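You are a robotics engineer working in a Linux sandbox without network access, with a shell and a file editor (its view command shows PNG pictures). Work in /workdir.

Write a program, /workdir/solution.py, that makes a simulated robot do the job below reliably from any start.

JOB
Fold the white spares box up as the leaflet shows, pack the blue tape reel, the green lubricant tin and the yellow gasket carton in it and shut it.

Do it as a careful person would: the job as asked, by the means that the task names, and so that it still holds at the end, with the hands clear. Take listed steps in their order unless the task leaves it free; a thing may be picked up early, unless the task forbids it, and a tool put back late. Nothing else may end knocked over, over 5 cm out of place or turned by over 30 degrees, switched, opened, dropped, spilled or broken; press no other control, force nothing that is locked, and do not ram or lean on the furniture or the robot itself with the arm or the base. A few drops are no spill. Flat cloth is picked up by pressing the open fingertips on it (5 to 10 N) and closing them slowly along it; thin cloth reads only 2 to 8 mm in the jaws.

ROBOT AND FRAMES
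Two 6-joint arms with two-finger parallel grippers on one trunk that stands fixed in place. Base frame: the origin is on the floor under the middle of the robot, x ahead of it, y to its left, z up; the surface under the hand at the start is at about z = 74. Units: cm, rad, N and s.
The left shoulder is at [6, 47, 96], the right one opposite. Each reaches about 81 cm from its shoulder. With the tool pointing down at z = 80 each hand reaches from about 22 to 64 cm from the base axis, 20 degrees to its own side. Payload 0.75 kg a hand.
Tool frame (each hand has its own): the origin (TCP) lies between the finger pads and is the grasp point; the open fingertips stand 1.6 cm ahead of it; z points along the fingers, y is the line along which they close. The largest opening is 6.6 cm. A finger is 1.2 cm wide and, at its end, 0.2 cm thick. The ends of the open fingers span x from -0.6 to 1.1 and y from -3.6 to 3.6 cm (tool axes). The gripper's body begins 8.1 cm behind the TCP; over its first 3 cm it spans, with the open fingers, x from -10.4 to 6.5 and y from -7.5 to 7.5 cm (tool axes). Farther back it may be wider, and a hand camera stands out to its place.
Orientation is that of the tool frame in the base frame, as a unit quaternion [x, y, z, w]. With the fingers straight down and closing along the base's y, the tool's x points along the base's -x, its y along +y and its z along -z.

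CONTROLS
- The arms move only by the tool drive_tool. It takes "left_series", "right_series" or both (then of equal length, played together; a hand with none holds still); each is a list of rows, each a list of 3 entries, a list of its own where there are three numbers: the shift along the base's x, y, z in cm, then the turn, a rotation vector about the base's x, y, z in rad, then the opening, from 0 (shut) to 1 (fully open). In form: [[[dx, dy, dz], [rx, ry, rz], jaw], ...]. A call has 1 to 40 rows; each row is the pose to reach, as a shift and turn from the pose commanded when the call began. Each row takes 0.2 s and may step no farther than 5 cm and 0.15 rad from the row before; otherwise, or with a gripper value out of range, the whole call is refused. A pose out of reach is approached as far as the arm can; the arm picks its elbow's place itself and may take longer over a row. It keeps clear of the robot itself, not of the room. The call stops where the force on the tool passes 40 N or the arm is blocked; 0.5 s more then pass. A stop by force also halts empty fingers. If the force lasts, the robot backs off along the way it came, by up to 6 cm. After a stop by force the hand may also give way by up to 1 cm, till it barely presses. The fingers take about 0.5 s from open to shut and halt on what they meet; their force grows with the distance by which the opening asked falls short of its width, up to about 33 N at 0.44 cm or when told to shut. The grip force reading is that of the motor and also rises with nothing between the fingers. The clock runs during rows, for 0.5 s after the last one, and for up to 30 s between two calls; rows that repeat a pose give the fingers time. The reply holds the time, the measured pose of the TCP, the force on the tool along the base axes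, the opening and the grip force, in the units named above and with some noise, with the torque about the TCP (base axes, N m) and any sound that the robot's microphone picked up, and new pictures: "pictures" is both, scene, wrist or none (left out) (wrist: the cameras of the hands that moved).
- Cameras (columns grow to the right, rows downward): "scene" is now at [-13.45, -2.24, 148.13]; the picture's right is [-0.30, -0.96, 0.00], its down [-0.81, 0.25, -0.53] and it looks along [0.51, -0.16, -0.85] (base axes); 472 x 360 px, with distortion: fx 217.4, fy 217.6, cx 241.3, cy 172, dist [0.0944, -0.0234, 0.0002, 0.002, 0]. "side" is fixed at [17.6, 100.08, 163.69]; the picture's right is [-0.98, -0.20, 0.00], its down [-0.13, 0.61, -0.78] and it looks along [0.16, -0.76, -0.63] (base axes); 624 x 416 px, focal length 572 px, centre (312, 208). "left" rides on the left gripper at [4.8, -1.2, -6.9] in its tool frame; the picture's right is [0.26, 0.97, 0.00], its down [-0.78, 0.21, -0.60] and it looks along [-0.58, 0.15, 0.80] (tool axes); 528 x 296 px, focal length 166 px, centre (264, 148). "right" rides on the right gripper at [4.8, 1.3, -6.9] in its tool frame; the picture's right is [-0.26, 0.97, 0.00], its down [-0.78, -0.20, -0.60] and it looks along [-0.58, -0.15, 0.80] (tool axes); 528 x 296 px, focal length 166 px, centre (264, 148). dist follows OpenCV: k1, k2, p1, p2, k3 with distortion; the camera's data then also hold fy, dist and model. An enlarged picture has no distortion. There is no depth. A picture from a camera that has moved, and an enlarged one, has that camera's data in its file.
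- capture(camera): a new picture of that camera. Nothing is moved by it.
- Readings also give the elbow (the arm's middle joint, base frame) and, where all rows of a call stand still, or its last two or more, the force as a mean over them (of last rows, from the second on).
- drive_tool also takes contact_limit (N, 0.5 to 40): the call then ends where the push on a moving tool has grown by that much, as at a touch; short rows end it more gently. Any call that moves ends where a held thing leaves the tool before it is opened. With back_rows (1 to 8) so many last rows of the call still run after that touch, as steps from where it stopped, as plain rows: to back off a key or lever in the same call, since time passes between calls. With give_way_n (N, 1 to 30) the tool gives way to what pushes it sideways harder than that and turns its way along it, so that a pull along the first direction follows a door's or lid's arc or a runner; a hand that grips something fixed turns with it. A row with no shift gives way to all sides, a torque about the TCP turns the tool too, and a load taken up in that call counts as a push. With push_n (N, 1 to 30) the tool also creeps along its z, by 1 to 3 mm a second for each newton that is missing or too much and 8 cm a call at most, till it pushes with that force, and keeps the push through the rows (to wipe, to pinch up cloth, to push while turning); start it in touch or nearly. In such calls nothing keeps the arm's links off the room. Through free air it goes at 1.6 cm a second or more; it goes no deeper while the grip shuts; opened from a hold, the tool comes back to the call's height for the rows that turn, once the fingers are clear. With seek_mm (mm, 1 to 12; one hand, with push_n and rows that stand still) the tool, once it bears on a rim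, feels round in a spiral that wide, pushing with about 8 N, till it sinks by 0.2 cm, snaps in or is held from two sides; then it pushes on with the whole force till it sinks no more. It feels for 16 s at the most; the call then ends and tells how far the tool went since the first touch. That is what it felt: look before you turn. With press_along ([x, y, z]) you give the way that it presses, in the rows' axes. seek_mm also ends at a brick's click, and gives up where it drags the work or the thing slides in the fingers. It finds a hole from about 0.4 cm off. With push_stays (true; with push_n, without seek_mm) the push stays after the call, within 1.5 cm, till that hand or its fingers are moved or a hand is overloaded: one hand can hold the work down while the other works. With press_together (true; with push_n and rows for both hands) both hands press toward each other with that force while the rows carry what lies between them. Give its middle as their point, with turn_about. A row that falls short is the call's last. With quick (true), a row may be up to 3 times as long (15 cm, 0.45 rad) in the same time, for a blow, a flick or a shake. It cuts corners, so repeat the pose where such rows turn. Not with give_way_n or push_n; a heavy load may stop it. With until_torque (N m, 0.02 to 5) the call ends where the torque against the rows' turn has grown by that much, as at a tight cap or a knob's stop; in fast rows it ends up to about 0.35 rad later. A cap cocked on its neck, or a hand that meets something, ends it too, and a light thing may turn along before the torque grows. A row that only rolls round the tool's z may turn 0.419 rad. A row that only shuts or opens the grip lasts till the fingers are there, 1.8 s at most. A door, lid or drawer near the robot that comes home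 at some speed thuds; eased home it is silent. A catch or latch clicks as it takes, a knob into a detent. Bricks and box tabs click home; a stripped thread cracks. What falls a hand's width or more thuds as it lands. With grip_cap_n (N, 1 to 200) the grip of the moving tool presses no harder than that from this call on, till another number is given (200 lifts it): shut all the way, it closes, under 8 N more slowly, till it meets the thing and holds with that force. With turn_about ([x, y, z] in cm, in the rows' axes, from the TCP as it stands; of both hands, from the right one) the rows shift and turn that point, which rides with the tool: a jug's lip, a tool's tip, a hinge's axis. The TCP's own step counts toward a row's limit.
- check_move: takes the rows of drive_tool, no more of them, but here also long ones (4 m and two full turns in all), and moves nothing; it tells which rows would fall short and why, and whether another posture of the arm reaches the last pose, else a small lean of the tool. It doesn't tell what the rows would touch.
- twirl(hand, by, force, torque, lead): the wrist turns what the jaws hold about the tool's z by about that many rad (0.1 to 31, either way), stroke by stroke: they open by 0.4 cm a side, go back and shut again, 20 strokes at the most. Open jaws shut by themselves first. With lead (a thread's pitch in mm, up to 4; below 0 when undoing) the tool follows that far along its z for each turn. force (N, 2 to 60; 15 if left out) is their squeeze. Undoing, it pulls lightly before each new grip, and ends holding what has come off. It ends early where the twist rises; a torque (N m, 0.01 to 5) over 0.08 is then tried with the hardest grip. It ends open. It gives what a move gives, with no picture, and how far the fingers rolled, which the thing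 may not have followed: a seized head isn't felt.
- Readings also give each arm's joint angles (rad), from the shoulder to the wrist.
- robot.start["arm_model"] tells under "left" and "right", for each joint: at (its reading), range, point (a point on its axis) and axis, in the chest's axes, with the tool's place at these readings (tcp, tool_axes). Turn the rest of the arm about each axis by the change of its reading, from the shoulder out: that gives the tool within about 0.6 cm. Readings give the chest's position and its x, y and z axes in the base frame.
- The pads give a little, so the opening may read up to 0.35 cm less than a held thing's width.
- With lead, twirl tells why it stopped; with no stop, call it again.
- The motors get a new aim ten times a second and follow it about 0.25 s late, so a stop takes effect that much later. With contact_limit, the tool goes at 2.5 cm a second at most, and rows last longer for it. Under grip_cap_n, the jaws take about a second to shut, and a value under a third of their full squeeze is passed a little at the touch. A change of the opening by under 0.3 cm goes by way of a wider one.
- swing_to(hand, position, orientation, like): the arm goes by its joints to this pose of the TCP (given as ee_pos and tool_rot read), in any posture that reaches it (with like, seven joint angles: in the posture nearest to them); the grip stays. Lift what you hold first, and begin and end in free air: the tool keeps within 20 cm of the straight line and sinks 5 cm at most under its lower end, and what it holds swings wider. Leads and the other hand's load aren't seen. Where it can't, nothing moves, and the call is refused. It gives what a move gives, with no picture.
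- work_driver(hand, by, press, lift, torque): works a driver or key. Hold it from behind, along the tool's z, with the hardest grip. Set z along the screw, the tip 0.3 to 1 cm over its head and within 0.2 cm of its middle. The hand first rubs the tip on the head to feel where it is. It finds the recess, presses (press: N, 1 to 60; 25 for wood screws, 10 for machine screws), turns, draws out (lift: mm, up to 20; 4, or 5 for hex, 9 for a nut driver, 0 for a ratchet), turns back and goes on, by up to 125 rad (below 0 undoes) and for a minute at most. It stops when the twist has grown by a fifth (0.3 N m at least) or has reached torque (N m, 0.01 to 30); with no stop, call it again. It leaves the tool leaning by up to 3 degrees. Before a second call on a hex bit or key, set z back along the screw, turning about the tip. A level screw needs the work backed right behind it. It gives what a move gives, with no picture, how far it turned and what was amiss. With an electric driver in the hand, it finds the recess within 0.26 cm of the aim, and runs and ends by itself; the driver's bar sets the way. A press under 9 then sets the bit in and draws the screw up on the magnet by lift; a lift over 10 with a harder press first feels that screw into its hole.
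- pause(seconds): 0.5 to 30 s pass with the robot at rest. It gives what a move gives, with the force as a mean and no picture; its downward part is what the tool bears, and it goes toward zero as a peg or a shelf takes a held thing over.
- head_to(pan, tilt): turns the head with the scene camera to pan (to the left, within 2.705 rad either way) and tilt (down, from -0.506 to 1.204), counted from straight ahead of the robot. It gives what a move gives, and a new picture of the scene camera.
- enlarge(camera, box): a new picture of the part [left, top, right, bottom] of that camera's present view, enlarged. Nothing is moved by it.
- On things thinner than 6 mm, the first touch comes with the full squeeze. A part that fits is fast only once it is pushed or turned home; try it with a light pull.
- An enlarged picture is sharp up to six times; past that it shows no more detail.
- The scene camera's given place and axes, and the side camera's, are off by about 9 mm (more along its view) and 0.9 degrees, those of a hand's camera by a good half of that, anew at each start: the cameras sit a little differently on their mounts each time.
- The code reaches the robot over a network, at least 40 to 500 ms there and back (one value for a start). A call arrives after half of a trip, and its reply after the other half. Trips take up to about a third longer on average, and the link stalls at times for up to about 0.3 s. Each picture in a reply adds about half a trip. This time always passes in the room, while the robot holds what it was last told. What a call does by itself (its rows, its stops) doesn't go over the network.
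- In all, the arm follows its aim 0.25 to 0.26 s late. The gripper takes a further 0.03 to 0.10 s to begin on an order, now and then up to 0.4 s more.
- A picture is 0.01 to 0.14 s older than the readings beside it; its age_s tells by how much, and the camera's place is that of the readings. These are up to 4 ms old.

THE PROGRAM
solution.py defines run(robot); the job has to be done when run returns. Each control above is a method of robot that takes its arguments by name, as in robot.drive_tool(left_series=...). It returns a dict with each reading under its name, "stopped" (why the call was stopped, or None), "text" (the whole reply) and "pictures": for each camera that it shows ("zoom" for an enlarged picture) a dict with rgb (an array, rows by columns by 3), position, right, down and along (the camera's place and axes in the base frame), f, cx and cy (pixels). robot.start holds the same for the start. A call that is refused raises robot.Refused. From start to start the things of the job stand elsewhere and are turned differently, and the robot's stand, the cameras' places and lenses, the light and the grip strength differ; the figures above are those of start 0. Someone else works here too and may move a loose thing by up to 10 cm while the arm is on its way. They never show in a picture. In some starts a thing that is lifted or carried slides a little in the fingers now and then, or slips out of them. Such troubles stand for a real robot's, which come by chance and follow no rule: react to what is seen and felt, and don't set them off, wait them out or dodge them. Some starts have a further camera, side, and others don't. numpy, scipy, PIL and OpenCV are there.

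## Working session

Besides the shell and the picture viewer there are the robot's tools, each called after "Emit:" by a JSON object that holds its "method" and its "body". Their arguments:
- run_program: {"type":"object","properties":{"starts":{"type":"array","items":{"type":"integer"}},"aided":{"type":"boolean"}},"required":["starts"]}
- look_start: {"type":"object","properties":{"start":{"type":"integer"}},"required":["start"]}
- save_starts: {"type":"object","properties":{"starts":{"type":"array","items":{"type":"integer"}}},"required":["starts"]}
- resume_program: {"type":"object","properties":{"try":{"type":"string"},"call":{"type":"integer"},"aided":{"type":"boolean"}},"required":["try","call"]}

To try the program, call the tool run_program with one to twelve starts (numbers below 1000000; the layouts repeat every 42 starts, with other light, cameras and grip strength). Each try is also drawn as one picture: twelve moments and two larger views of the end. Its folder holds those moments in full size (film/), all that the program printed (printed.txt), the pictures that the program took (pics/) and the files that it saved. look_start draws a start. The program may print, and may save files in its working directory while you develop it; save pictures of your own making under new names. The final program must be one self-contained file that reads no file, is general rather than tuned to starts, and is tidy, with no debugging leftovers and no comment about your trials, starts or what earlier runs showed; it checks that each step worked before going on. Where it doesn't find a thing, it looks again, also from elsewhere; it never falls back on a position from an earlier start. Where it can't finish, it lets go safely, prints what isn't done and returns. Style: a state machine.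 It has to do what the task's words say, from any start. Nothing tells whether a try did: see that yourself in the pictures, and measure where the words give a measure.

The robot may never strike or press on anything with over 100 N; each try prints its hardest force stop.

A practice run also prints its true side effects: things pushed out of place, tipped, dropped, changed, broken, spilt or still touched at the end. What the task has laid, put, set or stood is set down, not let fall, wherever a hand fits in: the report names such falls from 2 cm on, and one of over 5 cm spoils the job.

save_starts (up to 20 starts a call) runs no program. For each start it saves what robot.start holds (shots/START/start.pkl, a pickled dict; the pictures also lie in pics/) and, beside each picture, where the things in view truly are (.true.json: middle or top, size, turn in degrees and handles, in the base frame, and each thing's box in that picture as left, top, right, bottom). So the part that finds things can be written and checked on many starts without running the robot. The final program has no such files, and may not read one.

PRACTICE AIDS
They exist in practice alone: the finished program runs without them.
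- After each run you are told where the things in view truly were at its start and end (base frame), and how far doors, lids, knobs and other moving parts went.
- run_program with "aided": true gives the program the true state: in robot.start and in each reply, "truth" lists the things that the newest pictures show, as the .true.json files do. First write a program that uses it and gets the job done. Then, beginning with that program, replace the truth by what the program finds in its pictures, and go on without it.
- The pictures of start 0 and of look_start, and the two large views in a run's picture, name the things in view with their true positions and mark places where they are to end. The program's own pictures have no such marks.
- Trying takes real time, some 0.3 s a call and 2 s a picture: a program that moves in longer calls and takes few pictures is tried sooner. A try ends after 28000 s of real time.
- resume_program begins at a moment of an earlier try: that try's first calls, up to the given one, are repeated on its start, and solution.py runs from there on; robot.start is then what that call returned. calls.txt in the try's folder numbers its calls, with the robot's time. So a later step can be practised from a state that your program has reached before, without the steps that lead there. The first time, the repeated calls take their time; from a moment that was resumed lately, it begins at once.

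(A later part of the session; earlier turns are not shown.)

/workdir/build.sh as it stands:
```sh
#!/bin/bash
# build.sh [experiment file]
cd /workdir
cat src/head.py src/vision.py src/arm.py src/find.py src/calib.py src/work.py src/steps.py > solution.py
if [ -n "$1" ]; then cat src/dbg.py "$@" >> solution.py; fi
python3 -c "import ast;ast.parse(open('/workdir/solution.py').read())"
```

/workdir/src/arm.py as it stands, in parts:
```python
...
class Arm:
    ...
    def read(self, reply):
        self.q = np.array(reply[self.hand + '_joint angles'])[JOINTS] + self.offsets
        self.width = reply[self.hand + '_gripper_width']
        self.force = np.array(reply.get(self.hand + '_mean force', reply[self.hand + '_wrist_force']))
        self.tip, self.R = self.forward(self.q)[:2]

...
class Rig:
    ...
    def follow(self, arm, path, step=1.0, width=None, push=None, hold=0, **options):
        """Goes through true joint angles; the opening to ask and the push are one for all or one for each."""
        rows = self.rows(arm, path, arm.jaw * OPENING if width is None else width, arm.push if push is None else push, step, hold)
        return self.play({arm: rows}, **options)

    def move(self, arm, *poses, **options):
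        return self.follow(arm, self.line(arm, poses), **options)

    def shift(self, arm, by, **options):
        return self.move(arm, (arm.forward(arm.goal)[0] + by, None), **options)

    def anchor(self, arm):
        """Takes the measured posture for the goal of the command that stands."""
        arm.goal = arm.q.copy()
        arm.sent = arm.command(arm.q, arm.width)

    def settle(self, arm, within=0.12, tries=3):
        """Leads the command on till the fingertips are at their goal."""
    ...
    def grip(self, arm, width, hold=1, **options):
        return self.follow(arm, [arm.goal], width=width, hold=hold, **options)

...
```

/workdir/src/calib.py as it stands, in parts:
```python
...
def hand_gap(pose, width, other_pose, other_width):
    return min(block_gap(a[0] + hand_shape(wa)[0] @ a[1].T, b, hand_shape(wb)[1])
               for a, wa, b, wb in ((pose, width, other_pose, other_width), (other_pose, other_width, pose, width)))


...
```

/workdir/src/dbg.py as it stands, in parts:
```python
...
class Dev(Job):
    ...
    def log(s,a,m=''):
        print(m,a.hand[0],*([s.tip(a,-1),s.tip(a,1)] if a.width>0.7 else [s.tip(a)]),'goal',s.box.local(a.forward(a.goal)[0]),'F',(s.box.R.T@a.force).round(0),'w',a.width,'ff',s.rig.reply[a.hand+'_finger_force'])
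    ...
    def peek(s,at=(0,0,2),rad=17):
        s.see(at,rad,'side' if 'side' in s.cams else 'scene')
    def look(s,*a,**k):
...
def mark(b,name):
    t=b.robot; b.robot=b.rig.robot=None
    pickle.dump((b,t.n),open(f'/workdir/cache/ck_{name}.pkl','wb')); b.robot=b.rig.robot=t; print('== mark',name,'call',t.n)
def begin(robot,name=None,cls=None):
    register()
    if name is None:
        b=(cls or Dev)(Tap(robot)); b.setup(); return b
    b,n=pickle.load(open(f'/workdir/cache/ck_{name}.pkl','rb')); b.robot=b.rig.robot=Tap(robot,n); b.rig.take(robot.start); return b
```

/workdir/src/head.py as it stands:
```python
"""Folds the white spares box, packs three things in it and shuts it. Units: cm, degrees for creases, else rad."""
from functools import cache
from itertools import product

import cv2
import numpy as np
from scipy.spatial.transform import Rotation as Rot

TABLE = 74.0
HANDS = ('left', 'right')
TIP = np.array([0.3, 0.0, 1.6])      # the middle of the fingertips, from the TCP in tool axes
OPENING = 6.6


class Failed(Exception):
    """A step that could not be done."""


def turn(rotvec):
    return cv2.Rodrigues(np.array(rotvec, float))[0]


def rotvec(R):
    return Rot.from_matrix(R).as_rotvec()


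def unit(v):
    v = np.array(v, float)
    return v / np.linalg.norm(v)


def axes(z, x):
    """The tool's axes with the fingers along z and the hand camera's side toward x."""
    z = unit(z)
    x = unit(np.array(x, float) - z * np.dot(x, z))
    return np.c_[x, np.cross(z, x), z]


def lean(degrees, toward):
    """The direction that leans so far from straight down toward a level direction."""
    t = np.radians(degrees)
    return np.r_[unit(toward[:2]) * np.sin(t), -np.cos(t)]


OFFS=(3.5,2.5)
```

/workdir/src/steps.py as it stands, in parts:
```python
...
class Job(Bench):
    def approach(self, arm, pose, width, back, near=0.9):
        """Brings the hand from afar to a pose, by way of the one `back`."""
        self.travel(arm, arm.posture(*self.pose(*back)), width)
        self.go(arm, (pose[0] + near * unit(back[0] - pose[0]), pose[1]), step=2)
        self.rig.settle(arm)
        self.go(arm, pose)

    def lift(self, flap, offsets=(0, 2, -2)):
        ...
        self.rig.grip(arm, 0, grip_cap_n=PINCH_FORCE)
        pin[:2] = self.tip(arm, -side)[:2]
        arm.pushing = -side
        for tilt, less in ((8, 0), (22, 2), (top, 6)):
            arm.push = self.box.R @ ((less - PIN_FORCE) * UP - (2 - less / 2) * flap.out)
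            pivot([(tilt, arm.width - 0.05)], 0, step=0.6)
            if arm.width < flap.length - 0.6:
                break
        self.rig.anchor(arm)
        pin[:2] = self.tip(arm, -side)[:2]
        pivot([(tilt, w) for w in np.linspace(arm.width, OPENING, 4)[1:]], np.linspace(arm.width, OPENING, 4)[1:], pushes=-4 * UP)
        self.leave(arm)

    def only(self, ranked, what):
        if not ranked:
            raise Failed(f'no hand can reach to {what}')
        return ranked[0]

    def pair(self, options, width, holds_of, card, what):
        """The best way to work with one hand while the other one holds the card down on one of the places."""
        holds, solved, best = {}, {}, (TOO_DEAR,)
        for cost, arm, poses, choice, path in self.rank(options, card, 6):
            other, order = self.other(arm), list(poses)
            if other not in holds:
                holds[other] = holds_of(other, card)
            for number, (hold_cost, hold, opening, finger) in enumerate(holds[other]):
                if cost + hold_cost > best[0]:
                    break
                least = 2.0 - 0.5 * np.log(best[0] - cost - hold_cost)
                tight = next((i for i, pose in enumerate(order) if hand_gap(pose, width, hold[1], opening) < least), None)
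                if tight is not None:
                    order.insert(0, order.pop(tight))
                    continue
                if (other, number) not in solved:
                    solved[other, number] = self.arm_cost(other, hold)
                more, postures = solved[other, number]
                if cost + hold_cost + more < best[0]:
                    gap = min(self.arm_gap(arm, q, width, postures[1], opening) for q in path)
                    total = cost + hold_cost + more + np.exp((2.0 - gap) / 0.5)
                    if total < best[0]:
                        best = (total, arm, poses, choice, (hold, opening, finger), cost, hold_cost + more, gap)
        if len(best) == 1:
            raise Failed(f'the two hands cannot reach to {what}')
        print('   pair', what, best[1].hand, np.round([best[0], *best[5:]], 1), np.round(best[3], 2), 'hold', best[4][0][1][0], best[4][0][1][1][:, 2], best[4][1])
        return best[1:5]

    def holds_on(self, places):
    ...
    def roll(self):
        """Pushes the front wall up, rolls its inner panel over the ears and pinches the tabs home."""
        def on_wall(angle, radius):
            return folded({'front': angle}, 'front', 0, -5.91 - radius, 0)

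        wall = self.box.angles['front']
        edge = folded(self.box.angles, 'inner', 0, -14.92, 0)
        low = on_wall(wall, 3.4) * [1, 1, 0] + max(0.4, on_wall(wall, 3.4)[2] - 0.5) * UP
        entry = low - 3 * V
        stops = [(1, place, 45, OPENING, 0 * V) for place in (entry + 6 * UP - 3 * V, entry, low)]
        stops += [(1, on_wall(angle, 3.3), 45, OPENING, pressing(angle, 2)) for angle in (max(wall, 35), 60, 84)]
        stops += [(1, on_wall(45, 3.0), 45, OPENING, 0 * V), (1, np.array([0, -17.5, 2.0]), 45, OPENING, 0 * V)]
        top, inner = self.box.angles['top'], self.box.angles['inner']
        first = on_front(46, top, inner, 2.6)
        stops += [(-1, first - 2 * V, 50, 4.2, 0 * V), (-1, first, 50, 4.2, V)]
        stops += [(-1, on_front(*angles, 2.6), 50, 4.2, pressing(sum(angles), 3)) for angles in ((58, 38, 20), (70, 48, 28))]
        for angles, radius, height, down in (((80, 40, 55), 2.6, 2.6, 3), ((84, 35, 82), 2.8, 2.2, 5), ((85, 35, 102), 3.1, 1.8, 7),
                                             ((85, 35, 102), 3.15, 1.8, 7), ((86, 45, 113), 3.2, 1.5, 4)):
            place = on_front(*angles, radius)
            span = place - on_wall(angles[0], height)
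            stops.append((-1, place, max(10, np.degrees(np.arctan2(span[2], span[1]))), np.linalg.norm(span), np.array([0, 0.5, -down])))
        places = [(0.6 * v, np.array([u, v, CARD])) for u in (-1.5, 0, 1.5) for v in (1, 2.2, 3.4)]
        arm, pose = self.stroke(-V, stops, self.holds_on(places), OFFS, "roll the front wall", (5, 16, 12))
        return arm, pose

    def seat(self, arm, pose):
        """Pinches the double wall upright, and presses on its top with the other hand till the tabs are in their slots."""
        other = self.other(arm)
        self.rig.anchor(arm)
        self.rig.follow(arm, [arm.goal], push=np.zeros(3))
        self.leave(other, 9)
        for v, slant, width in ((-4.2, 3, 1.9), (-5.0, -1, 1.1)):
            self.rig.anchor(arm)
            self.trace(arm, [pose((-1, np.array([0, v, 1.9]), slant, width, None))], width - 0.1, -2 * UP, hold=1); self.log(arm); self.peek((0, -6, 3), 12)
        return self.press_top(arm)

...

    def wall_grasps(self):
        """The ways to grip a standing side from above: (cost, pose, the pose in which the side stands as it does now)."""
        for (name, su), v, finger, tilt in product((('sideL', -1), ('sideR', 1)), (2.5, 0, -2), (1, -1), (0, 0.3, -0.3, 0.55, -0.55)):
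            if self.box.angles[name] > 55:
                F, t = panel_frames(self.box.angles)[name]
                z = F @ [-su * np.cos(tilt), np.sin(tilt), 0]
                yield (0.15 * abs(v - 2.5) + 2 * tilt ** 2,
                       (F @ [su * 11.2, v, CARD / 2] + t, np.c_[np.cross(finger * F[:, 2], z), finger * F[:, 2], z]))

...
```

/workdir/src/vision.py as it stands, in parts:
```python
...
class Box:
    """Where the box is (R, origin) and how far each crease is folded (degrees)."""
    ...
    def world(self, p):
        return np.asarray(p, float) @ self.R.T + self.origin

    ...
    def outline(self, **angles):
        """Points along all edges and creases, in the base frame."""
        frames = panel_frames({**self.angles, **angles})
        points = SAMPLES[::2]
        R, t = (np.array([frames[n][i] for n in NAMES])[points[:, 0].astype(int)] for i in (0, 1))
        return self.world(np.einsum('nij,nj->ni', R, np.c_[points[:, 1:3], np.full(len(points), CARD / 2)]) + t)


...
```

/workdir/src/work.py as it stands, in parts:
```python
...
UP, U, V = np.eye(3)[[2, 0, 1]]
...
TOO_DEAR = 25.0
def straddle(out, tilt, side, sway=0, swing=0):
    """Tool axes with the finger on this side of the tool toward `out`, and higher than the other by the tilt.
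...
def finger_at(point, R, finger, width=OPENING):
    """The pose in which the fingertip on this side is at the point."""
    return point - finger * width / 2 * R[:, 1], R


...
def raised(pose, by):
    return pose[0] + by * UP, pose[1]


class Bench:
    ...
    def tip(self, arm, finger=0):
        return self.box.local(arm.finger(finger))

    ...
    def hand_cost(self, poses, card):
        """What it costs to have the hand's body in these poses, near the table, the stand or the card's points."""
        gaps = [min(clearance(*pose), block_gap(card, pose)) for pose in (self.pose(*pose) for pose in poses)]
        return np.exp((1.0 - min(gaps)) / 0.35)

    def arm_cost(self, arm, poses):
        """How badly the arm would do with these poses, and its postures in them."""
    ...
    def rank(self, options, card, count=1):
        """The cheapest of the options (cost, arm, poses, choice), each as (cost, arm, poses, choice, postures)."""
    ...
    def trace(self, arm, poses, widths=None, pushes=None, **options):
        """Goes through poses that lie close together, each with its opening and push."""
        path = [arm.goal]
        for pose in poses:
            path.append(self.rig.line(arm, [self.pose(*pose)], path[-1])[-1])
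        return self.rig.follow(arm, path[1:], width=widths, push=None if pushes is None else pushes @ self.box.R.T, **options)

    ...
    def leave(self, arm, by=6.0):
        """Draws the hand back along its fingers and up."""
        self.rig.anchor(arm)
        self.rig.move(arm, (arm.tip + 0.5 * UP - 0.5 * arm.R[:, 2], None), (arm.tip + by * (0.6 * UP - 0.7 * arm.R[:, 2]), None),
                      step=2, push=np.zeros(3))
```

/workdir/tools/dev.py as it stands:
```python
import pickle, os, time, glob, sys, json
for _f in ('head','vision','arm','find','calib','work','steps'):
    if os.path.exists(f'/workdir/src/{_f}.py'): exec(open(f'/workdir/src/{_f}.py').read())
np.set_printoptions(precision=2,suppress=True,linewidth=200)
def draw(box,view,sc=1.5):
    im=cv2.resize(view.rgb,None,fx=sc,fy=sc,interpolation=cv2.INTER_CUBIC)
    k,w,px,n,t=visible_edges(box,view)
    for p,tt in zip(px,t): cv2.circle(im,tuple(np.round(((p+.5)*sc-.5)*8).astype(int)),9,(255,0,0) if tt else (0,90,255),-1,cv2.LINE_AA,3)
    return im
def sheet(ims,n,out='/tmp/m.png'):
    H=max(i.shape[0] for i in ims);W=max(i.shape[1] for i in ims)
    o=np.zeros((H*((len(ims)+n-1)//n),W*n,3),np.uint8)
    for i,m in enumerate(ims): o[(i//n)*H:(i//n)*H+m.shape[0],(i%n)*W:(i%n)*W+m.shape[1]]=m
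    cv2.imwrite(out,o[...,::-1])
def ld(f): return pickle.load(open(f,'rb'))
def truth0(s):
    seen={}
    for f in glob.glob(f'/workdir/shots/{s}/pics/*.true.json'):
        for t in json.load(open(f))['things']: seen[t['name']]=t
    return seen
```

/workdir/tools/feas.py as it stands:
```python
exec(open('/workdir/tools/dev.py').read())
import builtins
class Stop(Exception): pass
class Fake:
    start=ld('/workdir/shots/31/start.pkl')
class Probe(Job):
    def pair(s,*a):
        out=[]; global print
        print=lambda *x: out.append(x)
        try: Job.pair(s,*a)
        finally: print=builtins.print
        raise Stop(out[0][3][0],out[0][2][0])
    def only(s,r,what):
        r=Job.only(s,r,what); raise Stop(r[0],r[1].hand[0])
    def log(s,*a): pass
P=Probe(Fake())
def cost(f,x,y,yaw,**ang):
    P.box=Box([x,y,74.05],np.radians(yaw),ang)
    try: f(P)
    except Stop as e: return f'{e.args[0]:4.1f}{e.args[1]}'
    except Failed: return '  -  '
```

```bash
cd /workdir && python3 - <<'E'
import pickle
s=open('src/steps.py').read()
a=s.index("    def seat(self, arm, pose):")
b=s.index("    def wall_grasps")
open('/tmp/seat_old.txt','w').write(s[a:b])
s=s[:a]+s[b:]
s=s.replace("""((80, 40, 55), 2.6, 2.6, 3), ((84, 35, 82), 2.8, 2.2, 5), ((85, 35, 102), 3.1, 1.8, 7),
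                                             ((85, 35, 102), 3.15, 1.8, 7), ((86, 45, 113), 3.2, 1.5, 4)):""",
"""((80, 60, 35), 2.6, 2.6, 3), ((84, 65, 52), 2.8, 2.2, 4), ((85, 70, 67), 3.1, 1.8, 4)):""")
s=s.replace('OFFS, "roll the front wall"',"(0, -1.5, 1.5), 'roll the front wall'").replace("(5, 16, 12))","(5, 14, 12))")
open('src/steps.py','w').write(s)
h=open('src/head.py').read().replace("OFFS=(3.5,2.5)\n",""); open('src/head.py','w').write(h)
E
cat > /tmp/e.py <<'E'
def run(robot):
    b=begin(robot,'cr2'); rig=b.rig; L,Rr=b.left,b.right; robot=b.robot
    for a in (L,Rr): rig.anchor(a)
    b.watch=('front','top','inner')
    b.look()
    arm,pose=b.roll(); mark(b,'pinch')
    pk=lambda: (b.log(arm), b.peek((0,-6,3),12))
    rig.anchor(arm); rig.follow(arm,[arm.goal],push=np.zeros(3))
    b.leave(L,10); pk()
    def to(v,z,s,w,ask,f):
        rig.anchor(arm); b.trace(arm,[pose((-1,np.array([0,v,z]),s,w,None))],ask,-f*UP,hold=1); pk()
    to(-2.6,2.3,3,3.7,3.7,1)
    to(-2.2,0.5,0,4.1,4.1,3)
    to(-3.4,0.5,0,2.7,2.6,1)
    to(-4.4,0.5,0,1.7,1.3,1)
    to(-5.1,0.5,0,0.95,0,1)
    if b.now['top']<82 or b.now['inner']<85: to(-5.1,0.3,0,0.95,0,10)
    to(-2.3,0.8,0,OPENING,OPENING,0)
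    b.leave(arm); b.look(); mark(b,'front')
E
./build.sh /tmp/e.py
```

```text
(no output)
```

Emit:
{"method": "resume_program", "body": {"try": "050_start31", "call": 274, "aided": true}}

```text
start 31: the program ran to its end; ended at 727 s after 58 calls; force stops 0; side effects: none; picture: runs/058_start31/film.png
truly, at the start (base frame, cm): white spares box middle [33.6, -0.5, 74.1], turned -74.0 degrees; blue tape reel middle [49.9, -18.2, 74.8], turned -95.0 degrees; white spares box inside top [33.7, -0.5, 74.3], turned -74.0 degrees; green lubricant tin middle [34.8, -20.5, 74.9], turned -124.0 degrees; yellow gasket carton middle [58.3, -18.8, 74.9], turned 120.0 degrees; black diffuser middle [36.1, -34.2, 75.2], turned -90.0 degrees; black diffuser middle [27.3, -34.2, 75.2], turned -90.0 degrees; black diffuser middle [44.9, -34.2, 75.2], turned -90.0 degrees; white spares box back wall middle [41.3, 1.8, 74.1], turned to -0.0 degrees (shut 90.0, open 0.0); white spares box left side middle [30.4, 10.3, 74.1], turned to 0.0 degrees (shut 90.0, open 0.0); white spares box left back ear middle [38.1, 12.6, 74.1], turned to 0.0 degrees (shut 90.0, open 0.0); cream impeller middle [36.1, -43.0, 75.0], turned -73.0 degrees; white spares box front wall middle [25.8, -2.8, 74.1], turned to -0.0 degrees (shut 90.0, open 0.0); white spares box left front ear middle [22.4, 8.0, 74.1], turned to -0.0 degrees (shut 90.0, open 0.0); white spares box wall top middle [23.4, -3.5, 74.1], turned to -0.0 degrees (shut 90.0, open 0.0); cream impeller middle [27.3, -43.0, 75.0], turned -90.0 degrees
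truly, at the end (base frame, cm): white spares box middle [33.0, 3.1, 74.1], turned 3.0 degrees; blue tape reel middle [49.9, -18.2, 74.8], turned -95.0 degrees; white spares box inside top [33.0, 3.3, 74.3], turned 3.0 degrees; green lubricant tin middle [34.8, -20.5, 74.9], turned -124.0 degrees; yellow gasket carton middle [58.3, -18.8, 74.9], turned 120.0 degrees; white spares box inner wall middle [33.4, -4.1, 79.9], turned to 17.4 degrees (shut 90.0, open 0.0); white spares box wall top middle [33.5, -5.4, 77.8], turned to 55.8 degrees (shut 90.0, open 0.0); white spares box right front ear middle [39.7, -2.1, 76.3], turned to 89.2 degrees (shut 90.0, open 0.0); white spares box front wall middle [33.4, -4.1, 75.8], turned to 50.8 degrees (shut 90.0, open 0.0); white spares box right side middle [42.1, 3.7, 76.3], turned to 90.1 degrees (shut 90.0, open 0.0); white spares box left front ear middle [26.9, -2.9, 76.3], turned to 89.2 degrees (shut 90.0, open 0.0); white spares box left back ear middle [25.8, 9.0, 76.3], turned to 73.9 degrees (shut 90.0, open 0.0); white spares box back wall middle [32.5, 11.2, 74.2], turned to 0.0 degrees (shut 90.0, open 0.0); white spares box right back ear middle [39.3, 9.3, 76.3], turned to 86.0 degrees (shut 90.0, open 0.0); white spares box left side middle [23.9, 2.6, 76.3], turned to 90.1 degrees (shut 90.0, open 0.0); white spares box lid middle [32.0, 18.7, 74.2], turned to 0.1 degrees (shut 90.0, open 0.0)
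truly, parts that move: white spares box back wall turns from 90 (shut) to 0 (open) degrees: -0 at the start, -0.1 to 1.4 on the way, 0 at the end; white spares box left side turns from 90 (shut) to 0 (open) degrees: 0 at the start, 0 to 90.1 on the way, 90.1 at the end; white spares box left back ear turns from 90 (shut) to 0 (open) degrees: 0 at the start, 0 to 73.9 on the way, 73.9 at the end; white spares box front wall turns from 90 (shut) to 0 (open) degrees: -0 at the start, -0.3 to 90.6 on the way, 50.8 at the end; white spares box left front ear turns from 90 (shut) to 0 (open) degrees: -0 at the start, -0 to 96.8 on the way, 89.2 at the end; white spares box wall top turns from 90 (shut) to 0 (open) degrees: -0 at the start, -0 to 96.9 on the way, 55.8 at the end; white spares box inner wall turns from 90 (shut) to 0 (open) degrees: -0.4 at the start, -0.4 to 39.5 on the way, 17.4 at the end; white spares box right front ear turns from 90 (shut) to 0 (open) degrees: 82.4 at the start, 82.4 to 90.1 on the way, 89.2 at the end
 [-8.   2.7] [1. 1. 1.]   see ([33.1, 3.4, 74.1], 2.0, 0) front 53.0 top 19.1 inner 17.1
[-17.5   2. ] [-12.7   6.6] [-17.4   2. ] [ 3.  3. -4.]   see ([33.1, 3.4, 74.1], 2.0, 0) front 32.3 top 16.6 inner 15.1
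[-11.7   6.4] [-11.8   6.5] [-14.4   3.2] [-4. -3.  4.]   see ([33.1, 3.4, 74.1], 2.0, 0) front 34.6 top 16.7 inner 15.1
[-9.7  6.4] [-9.5  6.4] [-12.2   3.2] [-5. -5.  2.]   see ([33.1, 3.4, 74.1], 2.0, 0) front 50.3 top 19.4 inner 16.5
[-7.1  6.8] [-7.  7.] [-9.6  3.7] [-3. -5.  4.]   see ([33.1, 3.4, 74.1], 2.0, 0) front 68.4 top 23.7 inner 19.1
[-5.   6.3] [-5.   6.3] [-7.8  3. ] [-4. -5.  6.]   see ([33.1, 3.4, 74.1], 2.0, 0) front 78.9 top 35.8 inner 27.5
[-3.6  5.2] [-3.5  5.3] [-6.5  2.8] [-5. -2.  7.]   see ([33.1, 3.4, 74.1], 2.0, 0) earFL 97 front 90.5 top 44.8 inner 34.4
[-3.1  3.9] [-3.4  3.6] [-6.6  2. ] [-5. -4.  7.]   see ([33.1, 3.4, 74.1], 2.0, 0) sideR 89 sideL 89 earFL 94 front 90.6 top 84.8 inner 34.1
[-3.3  2.7] [-3.2  2.7] [-6.1  1.9] [-4. -5.  6.]   see ([33.1, 3.4, 74.1], 2.0, 0) earFL 91 front 89.0 top 96.9 inner 33.5
== mark pinch call 313
 r [ 1.45 -5.98  2.05] [ 1.5  -3.05  2.91] goal [ 1.51 -4.68  2.31] F [-4. -5.  3.] w 3.05 ff 2.0
   see ([33.0, 3.5, 74.1], 3.0, 0) front 88.3 top 96.5 inner 31.7
 r [ 1.81 -6.34  2.41] [ 1.8  -2.67  2.63] goal [ 1.5  -4.45  2.2 ] F [-7. -6.  5.] w 3.68 ff 0.6
   see ([33.1, 3.4, 74.1], 3.0, 0) earFL 89 front 87.6 top 96.9 inner 31.5
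 r [ 1.87 -6.8   0.3 ] [ 1.89 -2.66  0.26] goal [ 1.5  -4.25  0.5 ] F [-6. -9.  7.] w 4.14 ff 1.4
   see ([33.3, 2.8, 74.1], 2.0, 0) front 85.7 top 91.1 inner 29.1
 r [ 1.77 -6.61  0.37] [ 1.79 -2.67  0.37] goal [ 1.5  -4.76  0.5 ] F [ 8.  8. -0.] w 3.94 ff 18.7
   see ([33.2, 2.9, 74.2], 2.0, 1) front 84.7 top 87.9 inner 34.5
 r [ 1.25 -6.97  0.36] [ 1.23 -3.09  0.38] goal [ 1.49 -5.26  0.5 ] F [ 7.  9. -1.] w 3.88 ff 22.0
   see ([32.7, 2.5, 74.2], 2.0, 1) front 84.3 top 86.6 inner 36.5
 r [ 1.13 -7.39  0.35] [ 1.11 -3.54  0.35] goal [ 1.5  -5.58  0.5 ] F [ 6.  9. -1.] w 3.85 ff 21.7
   see ([32.5, 2.1, 74.2], 2.0, 0) front 84.1 top 85.8 inner 37.6
 r [ 1.29 -7.74  0.37] [ 1.25 -3.88  0.32] goal [ 1.5  -5.58  0.3 ] F [-7. -5. 11.] w 3.86 ff 21.3
   see ([32.6, 1.8, 74.1], 2.0, 0) front 84.1 top 85.4 inner 38.4
 r [ 1.46 -8.84  0.83] [ 1.51 -2.25  0.85] goal [ 1.5 -5.6  0.8] F [-0. -1. -2.] w 6.59 ff 0.1
   see ([32.9, 2.9, 74.2], 3.0, 0) front 53.6 top 55.8 inner 17.4
   see ([33.0, 3.1, 74.1], 3.0, 0) front 50.8 top 55.8 inner 17.4
== mark front call 332
```

```bash
cd /workdir && cat > /tmp/e.py <<'E'
def run(robot):
    b=begin(robot,'pinch'); rig=b.rig; L,Rr=b.left,b.right; robot=b.robot
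    for a in (L,Rr): rig.anchor(a)
    b.watch=('front','top','inner')
    arm=Rr; R=b.box.R.T@arm.R; side=-1; sway=np.degrees(np.arcsin(R[0,2]))*-1; print(R,sway,straddle(-V,-15,side,sway))
    pk=lambda: (b.log(arm), b.peek((0,-6,3),12))
    rig.follow(arm,[arm.goal],push=np.zeros(3))
    b.leave(L,10); pk()
    def to(z,s,w,ask,f,v=-6.1):
        rig.anchor(arm); b.trace(arm,[finger_at(np.array([1.5,v+w,z]),straddle(-V,-s,side,sway),-side,w)],ask,-f*UP,hold=1); pk()
    to(2.0,3,2.5,2.5,2)
    to(1.2,0,2.5,2.5,7)
    to(0.5,0,2.9,2.9,7)
    to(0.5,0,1.9,1.5,1)
    to(0.5,0,0.95,0,1)
    if b.now['top']<82 or b.now['inner']<85: to(0.3,0,0.95,0,10)
    to(0.8,0,OPENING,OPENING,0,-8.9)
    b.leave(arm); b.look(); mark(b,'front')
E
./build.sh /tmp/e.py
```

```text
(no output)
```

Emit:
{"method": "resume_program", "body": {"try": "058_start31", "call": 313, "aided": true}}

```text
start 31: the program ran to its end; ended at 729 s after 19 calls; force stops 0; side effects: none; picture: runs/059_start31/film.png
truly, at the start (base frame, cm): white spares box middle [33.6, -0.5, 74.1], turned -74.0 degrees; blue tape reel middle [49.9, -18.2, 74.8], turned -95.0 degrees; white spares box inside top [33.7, -0.5, 74.3], turned -74.0 degrees; green lubricant tin middle [34.8, -20.5, 74.9], turned -124.0 degrees; yellow gasket carton middle [58.3, -18.8, 74.9], turned 120.0 degrees; black diffuser middle [36.1, -34.2, 75.2], turned -90.0 degrees; black diffuser middle [27.3, -34.2, 75.2], turned -90.0 degrees; black diffuser middle [44.9, -34.2, 75.2], turned -90.0 degrees; white spares box back wall middle [41.3, 1.8, 74.1], turned to -0.0 degrees (shut 90.0, open 0.0); white spares box left side middle [30.4, 10.3, 74.1], turned to 0.0 degrees (shut 90.0, open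 0.0); white spares box left back ear middle [38.1, 12.6, 74.1], turned to 0.0 degrees (shut 90.0, open 0.0); cream impeller middle [36.1, -43.0, 75.0], turned -73.0 degrees; white spares box front wall middle [25.8, -2.8, 74.1], turned to -0.0 degrees (shut 90.0, open 0.0); white spares box left front ear middle [22.4, 8.0, 74.1], turned to -0.0 degrees (shut 90.0, open 0.0); white spares box wall top middle [23.4, -3.5, 74.1], turned to -0.0 degrees (shut 90.0, open 0.0); cream impeller middle [27.3, -43.0, 75.0], turned -90.0 degrees
truly, at the end (base frame, cm): white spares box middle [32.9, 2.4, 74.1], turned 1.0 degrees; blue tape reel middle [49.9, -18.2, 74.8], turned -95.0 degrees; white spares box inside top [32.9, 2.5, 74.3], turned 1.0 degrees; green lubricant tin middle [34.8, -20.5, 74.9], turned -124.0 degrees; yellow gasket carton middle [58.3, -18.8, 74.9], turned 120.0 degrees; white spares box inner wall middle [33.0, -4.4, 79.4], turned to 34.4 degrees (shut 90.0, open 0.0); white spares box wall top middle [33.1, -6.1, 77.8], turned to 56.9 degrees (shut 90.0, open 0.0); white spares box front wall middle [33.1, -4.9, 75.8], turned to 51.2 degrees (shut 90.0, open 0.0); white spares box right front ear middle [39.5, -3.1, 76.3], turned to 89.2 degrees (shut 90.0, open 0.0); white spares box left front ear middle [26.6, -3.4, 76.3], turned to 89.2 degrees (shut 90.0, open 0.0); white spares box right side middle [42.0, 2.6, 76.3], turned to 90.1 degrees (shut 90.0, open 0.0); white spares box left side middle [23.7, 2.1, 76.3], turned to 90.2 degrees (shut 90.0, open 0.0); white spares box left back ear middle [25.9, 8.4, 76.3], turned to 74.1 degrees (shut 90.0, open 0.0); white spares box back wall middle [32.7, 10.4, 74.2], turned to 0.0 degrees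 (shut 90.0, open 0.0); white spares box right back ear middle [39.4, 8.3, 76.3], turned to 86.0 degrees (shut 90.0, open 0.0); white spares box lid middle [32.5, 18.0, 74.2], turned to 0.0 degrees (shut 90.0, open 0.0)
truly, parts that move: white spares box back wall turns from 90 (shut) to 0 (open) degrees: -0 at the start, -0 to 1.4 on the way, 0 at the end; white spares box left side turns from 90 (shut) to 0 (open) degrees: 0 at the start, 0 to 90.3 on the way, 90.2 at the end; white spares box left back ear turns from 90 (shut) to 0 (open) degrees: 0 at the start, 0 to 74.1 on the way, 74.1 at the end; white spares box front wall turns from 90 (shut) to 0 (open) degrees: -0 at the start, -0 to 90.6 on the way, 51.2 at the end; white spares box left front ear turns from 90 (shut) to 0 (open) degrees: -0 at the start, -0 to 96.9 on the way, 89.2 at the end; white spares box wall top turns from 90 (shut) to 0 (open) degrees: -0 at the start, -0 to 97.3 on the way, 56.9 at the end; white spares box inner wall turns from 90 (shut) to 0 (open) degrees: 17.2 at the start, 14.5 to 65.8 on the way, 34.4 at the end; white spares box right front ear turns from 90 (shut) to 0 (open) degrees: 84.5 at the start, 84.5 to 90.1 on the way, 89.2 at the end
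[[-0.99  0.   -0.13]
 [-0.03  0.96  0.28]
 [ 0.13  0.28 -0.95]] 7.70728250884142 [[-0.99  0.    0.13]
 [ 0.03  0.97  0.26]
 [-0.13  0.26 -0.96]]
 r [ 1.57 -6.11  1.98] [ 1.61 -3.17  2.83] goal [ 1.54 -4.64  2.31] F [-4. -5.  3.] w 3.06 ff 2.6
   see ([33.0, 3.4, 74.1], 3.0, 0) sideR 90 sideL 90 earBR 86 earBL 73 earFR 89 earFL 89 front 87.6 top 96.9 inner 32.4
   STOP 317 stopped in row 3 (right hand): the held thing left the tool; the commanded pose is now the measured one
 r [ 1.49 -5.94  1.91] [ 1.53 -2.85  2.72] goal [ 1.51 -4.39  2.32] F [-0.  1.  0.] w 3.19 ff 2.9
   see ([32.9, 3.5, 74.2], 2.0, 1) front 87.6 top 96.8 inner 34.6
   STOP 319 stopped in row 4 (right hand): the held thing left the tool; the commanded pose is now the measured one
 r [ 1.58 -6.15  1.42] [ 1.57 -3.3   2.01] goal [ 1.57 -4.72  1.71] F [2. 4. 0.] w 2.91 ff 6.4
   see ([33.1, 3.5, 74.2], 2.0, 0) front 88.1 top 97.3 inner 47.8
   STOP 321 stopped in row 4 (right hand): the held thing left the tool; the commanded pose is now the measured one
 r [ 1.26 -6.27  0.99] [ 1.24 -3.65  1.38] goal [ 1.25 -4.96  1.18] F [-0.  0. -1.] w 2.65 ff 3.3
   see ([32.8, 3.2, 74.2], 2.0, 0) front 88.3 top 97.2 inner 54.2
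 r [ 1.88 -6.23  1.  ] [ 1.88 -3.99  1.05] goal [ 1.5  -5.15  0.5 ] F [-2. -6.  5.] w 2.24 ff 22.3
   see ([33.3, 3.2, 74.1], 3.0, 0) front 88.5 top 97.0 inner 60.9
 r [ 1.92 -6.21  1.05] [ 1.93 -3.97  1.08] goal [ 1.5  -5.63  0.51] F [ 4.  5. 11.] w 2.24 ff 23.1
   see ([33.3, 3.2, 74.1], 3.0, 0) front 88.5 top 96.9 inner 61.1
 r [ 1.93 -6.27  0.99] [ 1.94 -4.11  1.04] goal [ 1.5  -5.63  0.31] F [ 4.  4. 23.] w 2.17 ff 21.1
   see ([33.3, 3.2, 74.1], 3.0, 0) front 88.5 top 93.7 inner 65.8
 r [ 1.64 -9.75  0.43] [ 1.6  -3.21  0.28] goal [ 1.5  -5.6   0.81] F [ 4. -0. 13.] w 6.54 ff 0.1
   see ([33.2, 2.9, 74.1], 2.0, 0) front 86.4 top 84.6 inner 54.4
   see ([32.9, 2.4, 74.1], 1.0, 0) front 51.2 top 56.9 inner 34.4
== mark front call 332
```

```bash
cd /workdir && python3 - <<'E'
s=open('src/steps.py').read()
s=s.replace("""((80, 60, 35), 2.6, 2.6, 3), ((84, 65, 52), 2.8, 2.2, 4), ((85, 70, 67), 3.1, 1.8, 4)):""",
"""((80, 40, 55), 2.6, 2.6, 3), ((84, 30, 87), 2.8, 2.2, 5), ((85, 25, 112), 3.1, 1.8, 7)):""")
s=s.replace("(0, -1.5, 1.5), 'roll the front wall'","(3.5, 4.5), 'roll the front wall'")
s=s.replace("""        return arm, pose
""","""        self.rig.anchor(arm)
        self.rig.follow(arm, [arm.goal], push=np.zeros(3))
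        self.leave(self.other(arm), 10)
        for v, slant, width, ask in ((-3.7, 8, 2.4, 2.4), (-4.4, 0, 1.7, 1.7), (-5.1, 0, 0.95, 0)):
            self.rig.anchor(arm)
            self.trace(arm, [pose((-1, np.array([0, v, 1.9]), slant, width, None))], ask, -2 * UP, hold=1); self.log(arm); self.peek((0, -6, 3), 12)
        self.box.origin += self.box.R @ V * (self.tip(arm)[1] + 5.6)
        self.box.angles.update(front=90, top=60, inner=120, sideL=88, sideR=88, earFL=90, earFR=90)
        return arm

    def seat(self, arm):
        \"\"\"With the double wall pinched, turns the box to make room for the other hand, which presses the tabs into their slots.\"\"\"
        other, pinch, was = self.other(arm), (self.tip(arm), self.box.R.T @ arm.R), self.box
        pinch_q, end = arm.q, -np.sign(pinch[0][0])
        presses = []
        for u, slant, swing, side in product((7.5, 6), (15, 25, 35), (90, 70, 50), (1, -1)):
            z = lean(slant, turn(UP * np.radians(-end * swing)) @ -V)
            press = (np.array([end * u, -5.25, 5.2]), axes(z, side * np.cross(z, UP)))
            presses.append((np.exp((2.0 - hand_gap(press, 0.0, pinch, 1.0)) / 0.5) + 3 * np.cos(np.radians(swing)), other, [raised(press, 4), press], None))
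        best = (TOO_DEAR,)
        for yaw, x, y in product((0, -20, -40, -60), (34, 37, 40), (0, 4, 8)):
            self.box = Box([x, y, was.origin[2]], np.radians(yaw), was.angles)
            cost = self.arm_cost(arm, [pinch, pinch])[0] + self.hand_cost([pinch], np.zeros((1, 3))) + abs(yaw) / 30 + 0.1 * np.linalg.norm(self.box.origin - was.origin)
            if cost < best[0]:
                for more, _, poses, _, _ in self.rank(presses, self.box.outline()):
                    best = min(best, (cost + more, self.box, poses), key=lambda b: b[0])
        self.box = was
        cost, box, poses = self.only([best] * (len(best) > 1), 'press the front wall home')
        print('   seat', round(cost, 1), box.origin, np.degrees(box.yaw), poses[1])
        self.box = box
        self.rig.anchor(arm)
        self.rig.move(arm, (arm.tip + 0.4 * UP, None), self.pose(*raised(pinch, 0.4)), self.pose(*pinch), step=1.5, push=np.zeros(3))
        self.rig.settle(arm, 0.2, 2)
        self.box.R = turn(UP * rotvec(arm.R @ (was.R @ pinch[1]).T @ was.R @ self.box.R.T)[2]) @ self.box.R
        self.box.origin[:2] += (arm.tip - self.box.world(pinch[0]))[:2]
        self.approach(other, poses[1], 0, poses[0], near=0.5)
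        return other
""")
open('src/steps.py','w').write(s)
E
sed -i 's/self.box.R = turn(UP \* rotvec(arm.R @ (was.R @ pinch\[1\]).T @ was.R @ self.box.R.T)\[2\]) @ self.box.R/self.box.R = turn(UP * rotvec(arm.R @ (self.box.R @ pinch[1]).T)[2]) @ self.box.R/' src/steps.py
cat > /tmp/t.py <<'E'
exec(open('/workdir/tools/feas.py').read())
A=dict(sideL=90,sideR=90,earFL=90,earFR=90,earBL=74,earBR=84,front=90,top=60,inner=120)
def only(r,what):
    r=Job.only(P,r,what); print(round(r[0],1),r[1].origin,np.degrees(r[1].yaw),r[2][1][0],r[2][1][1][:,2]); raise Stop(0,'')
P.only=only
for sway in (0,-8,8):
  for u in (3.5,2):
    def g(p):
        p.right.tip,p.right.R=p.pose(np.array([u,-5.6,1.9]),straddle(-V,0,-1,sway)); p.seat(p.right)
    t=time.time(); print(sway,u,cost(g,33,4,0,**A),time.time()-t)
E
python3 /tmp/t.py
cat > /tmp/e.py <<'E'
def run(robot):
    b=begin(robot,'cr'); rig=b.rig; L,Rr=b.left,b.right; robot=b.robot
    for a in (L,Rr): rig.anchor(a)
    b.watch=('front','top','inner')
    b.look()
    arm=b.roll(); mark(b,'pinch')
    o=b.seat(arm); mark(b,'seat')
    pk=lambda: (b.log(o),b.log(arm), b.peek((0,-6,3),12))
    pk()
    rig.grip(arm,0,grip_cap_n=12)
    for f in (0,8,15,22):
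        if f: rig.anchor(o)
        rig.shift(o,-(0.7 if f==0 else 0.05)*UP,push=-f*UP,hold=1); pk()
        if b.now['top']>85: break
    rig.anchor(o); rig.move(o,(o.tip+1.5*UP,None),(o.tip+3*UP-7*o.R[:,2],None),push=np.zeros(3),step=2); pk()
    rig.anchor(arm); rig.follow(arm,[arm.goal],push=np.zeros(3),width=OPENING,hold=2)
    b.leave(arm); b.look(); mark(b,'front')
E
./build.sh /tmp/e.py
```

```text
6.1 [40.    0.   74.05] 0.0 [-7.5  -5.25  5.2 ] [ 0.44 -0.37 -0.82]
0 3.5  0.0 1.5538420677185059
18.3 [40.    0.   74.05] -59.99999999999999 [-7.5  -5.25  5.2 ] [ 0.57 -0.   -0.82]
0 2  0.0 0.9438955783843994
2.5 [40.    0.   74.05] 0.0 [-7.5  -5.25  5.2 ] [ 0.42 -0.   -0.91]
-8 3.5  0.0 1.0697386264801025
4.1 [40.    0.   74.05] 0.0 [-6.   -5.25  5.2 ] [ 0.57 -0.   -0.82]
-8 2  0.0 1.9539151191711426
8 3.5   -   1.048877239227295
8 2   -   0.4796113967895508
```

```bash
cd /workdir; ls; cat build.sh; cat /tmp/e.py; wc -l src/*.py
```

```text
build.sh
cache
pics
runs
shots
solution.py
src
start0
tools
#!/bin/bash
# build.sh [experiment file]
cd /workdir
cat src/head.py src/vision.py src/arm.py src/find.py src/calib.py src/work.py src/steps.py > solution.py
if [ -n "$1" ]; then cat src/dbg.py "$@" >> solution.py; fi
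python3 -c "import ast;ast.parse(open('/workdir/solution.py').read())"
def run(robot):
    b=begin(robot,'cr'); rig=b.rig; L,Rr=b.left,b.right; robot=b.robot
    for a in (L,Rr): rig.anchor(a)
    b.watch=('front','top','inner')
    b.look()
    arm=b.roll(); mark(b,'pinch')
    o=b.seat(arm); mark(b,'seat')
    pk=lambda: (b.log(o),b.log(arm), b.peek((0,-6,3),12))
    pk()
    rig.grip(arm,0,grip_cap_n=12)
    for f in (0,8,15,22):
        if f: rig.anchor(o)
        rig.shift(o,-(0.7 if f==0 else 0.05)*UP,push=-f*UP,hold=1); pk()
        if b.now['top']>85: break
    rig.anchor(o); rig.move(o,(o.tip+1.5*UP,None),(o.tip+3*UP-7*o.R[:,2],None),push=np.zeros(3),step=2); pk()
    rig.anchor(arm); rig.follow(arm,[arm.goal],push=np.zeros(3),width=OPENING,hold=2)
    b.leave(arm); b.look(); mark(b,'front')
  215 src/arm.py
   42 src/base0.py
  172 src/calib.py
   71 src/dbg.py
   33 src/exp0.py
   35 src/find.py
   17 src/geom0.py
   44 src/head.py
   27 src/kin0.py
  391 src/steps.py
  292 src/vision.py
  175 src/work.py
 1514 total
```

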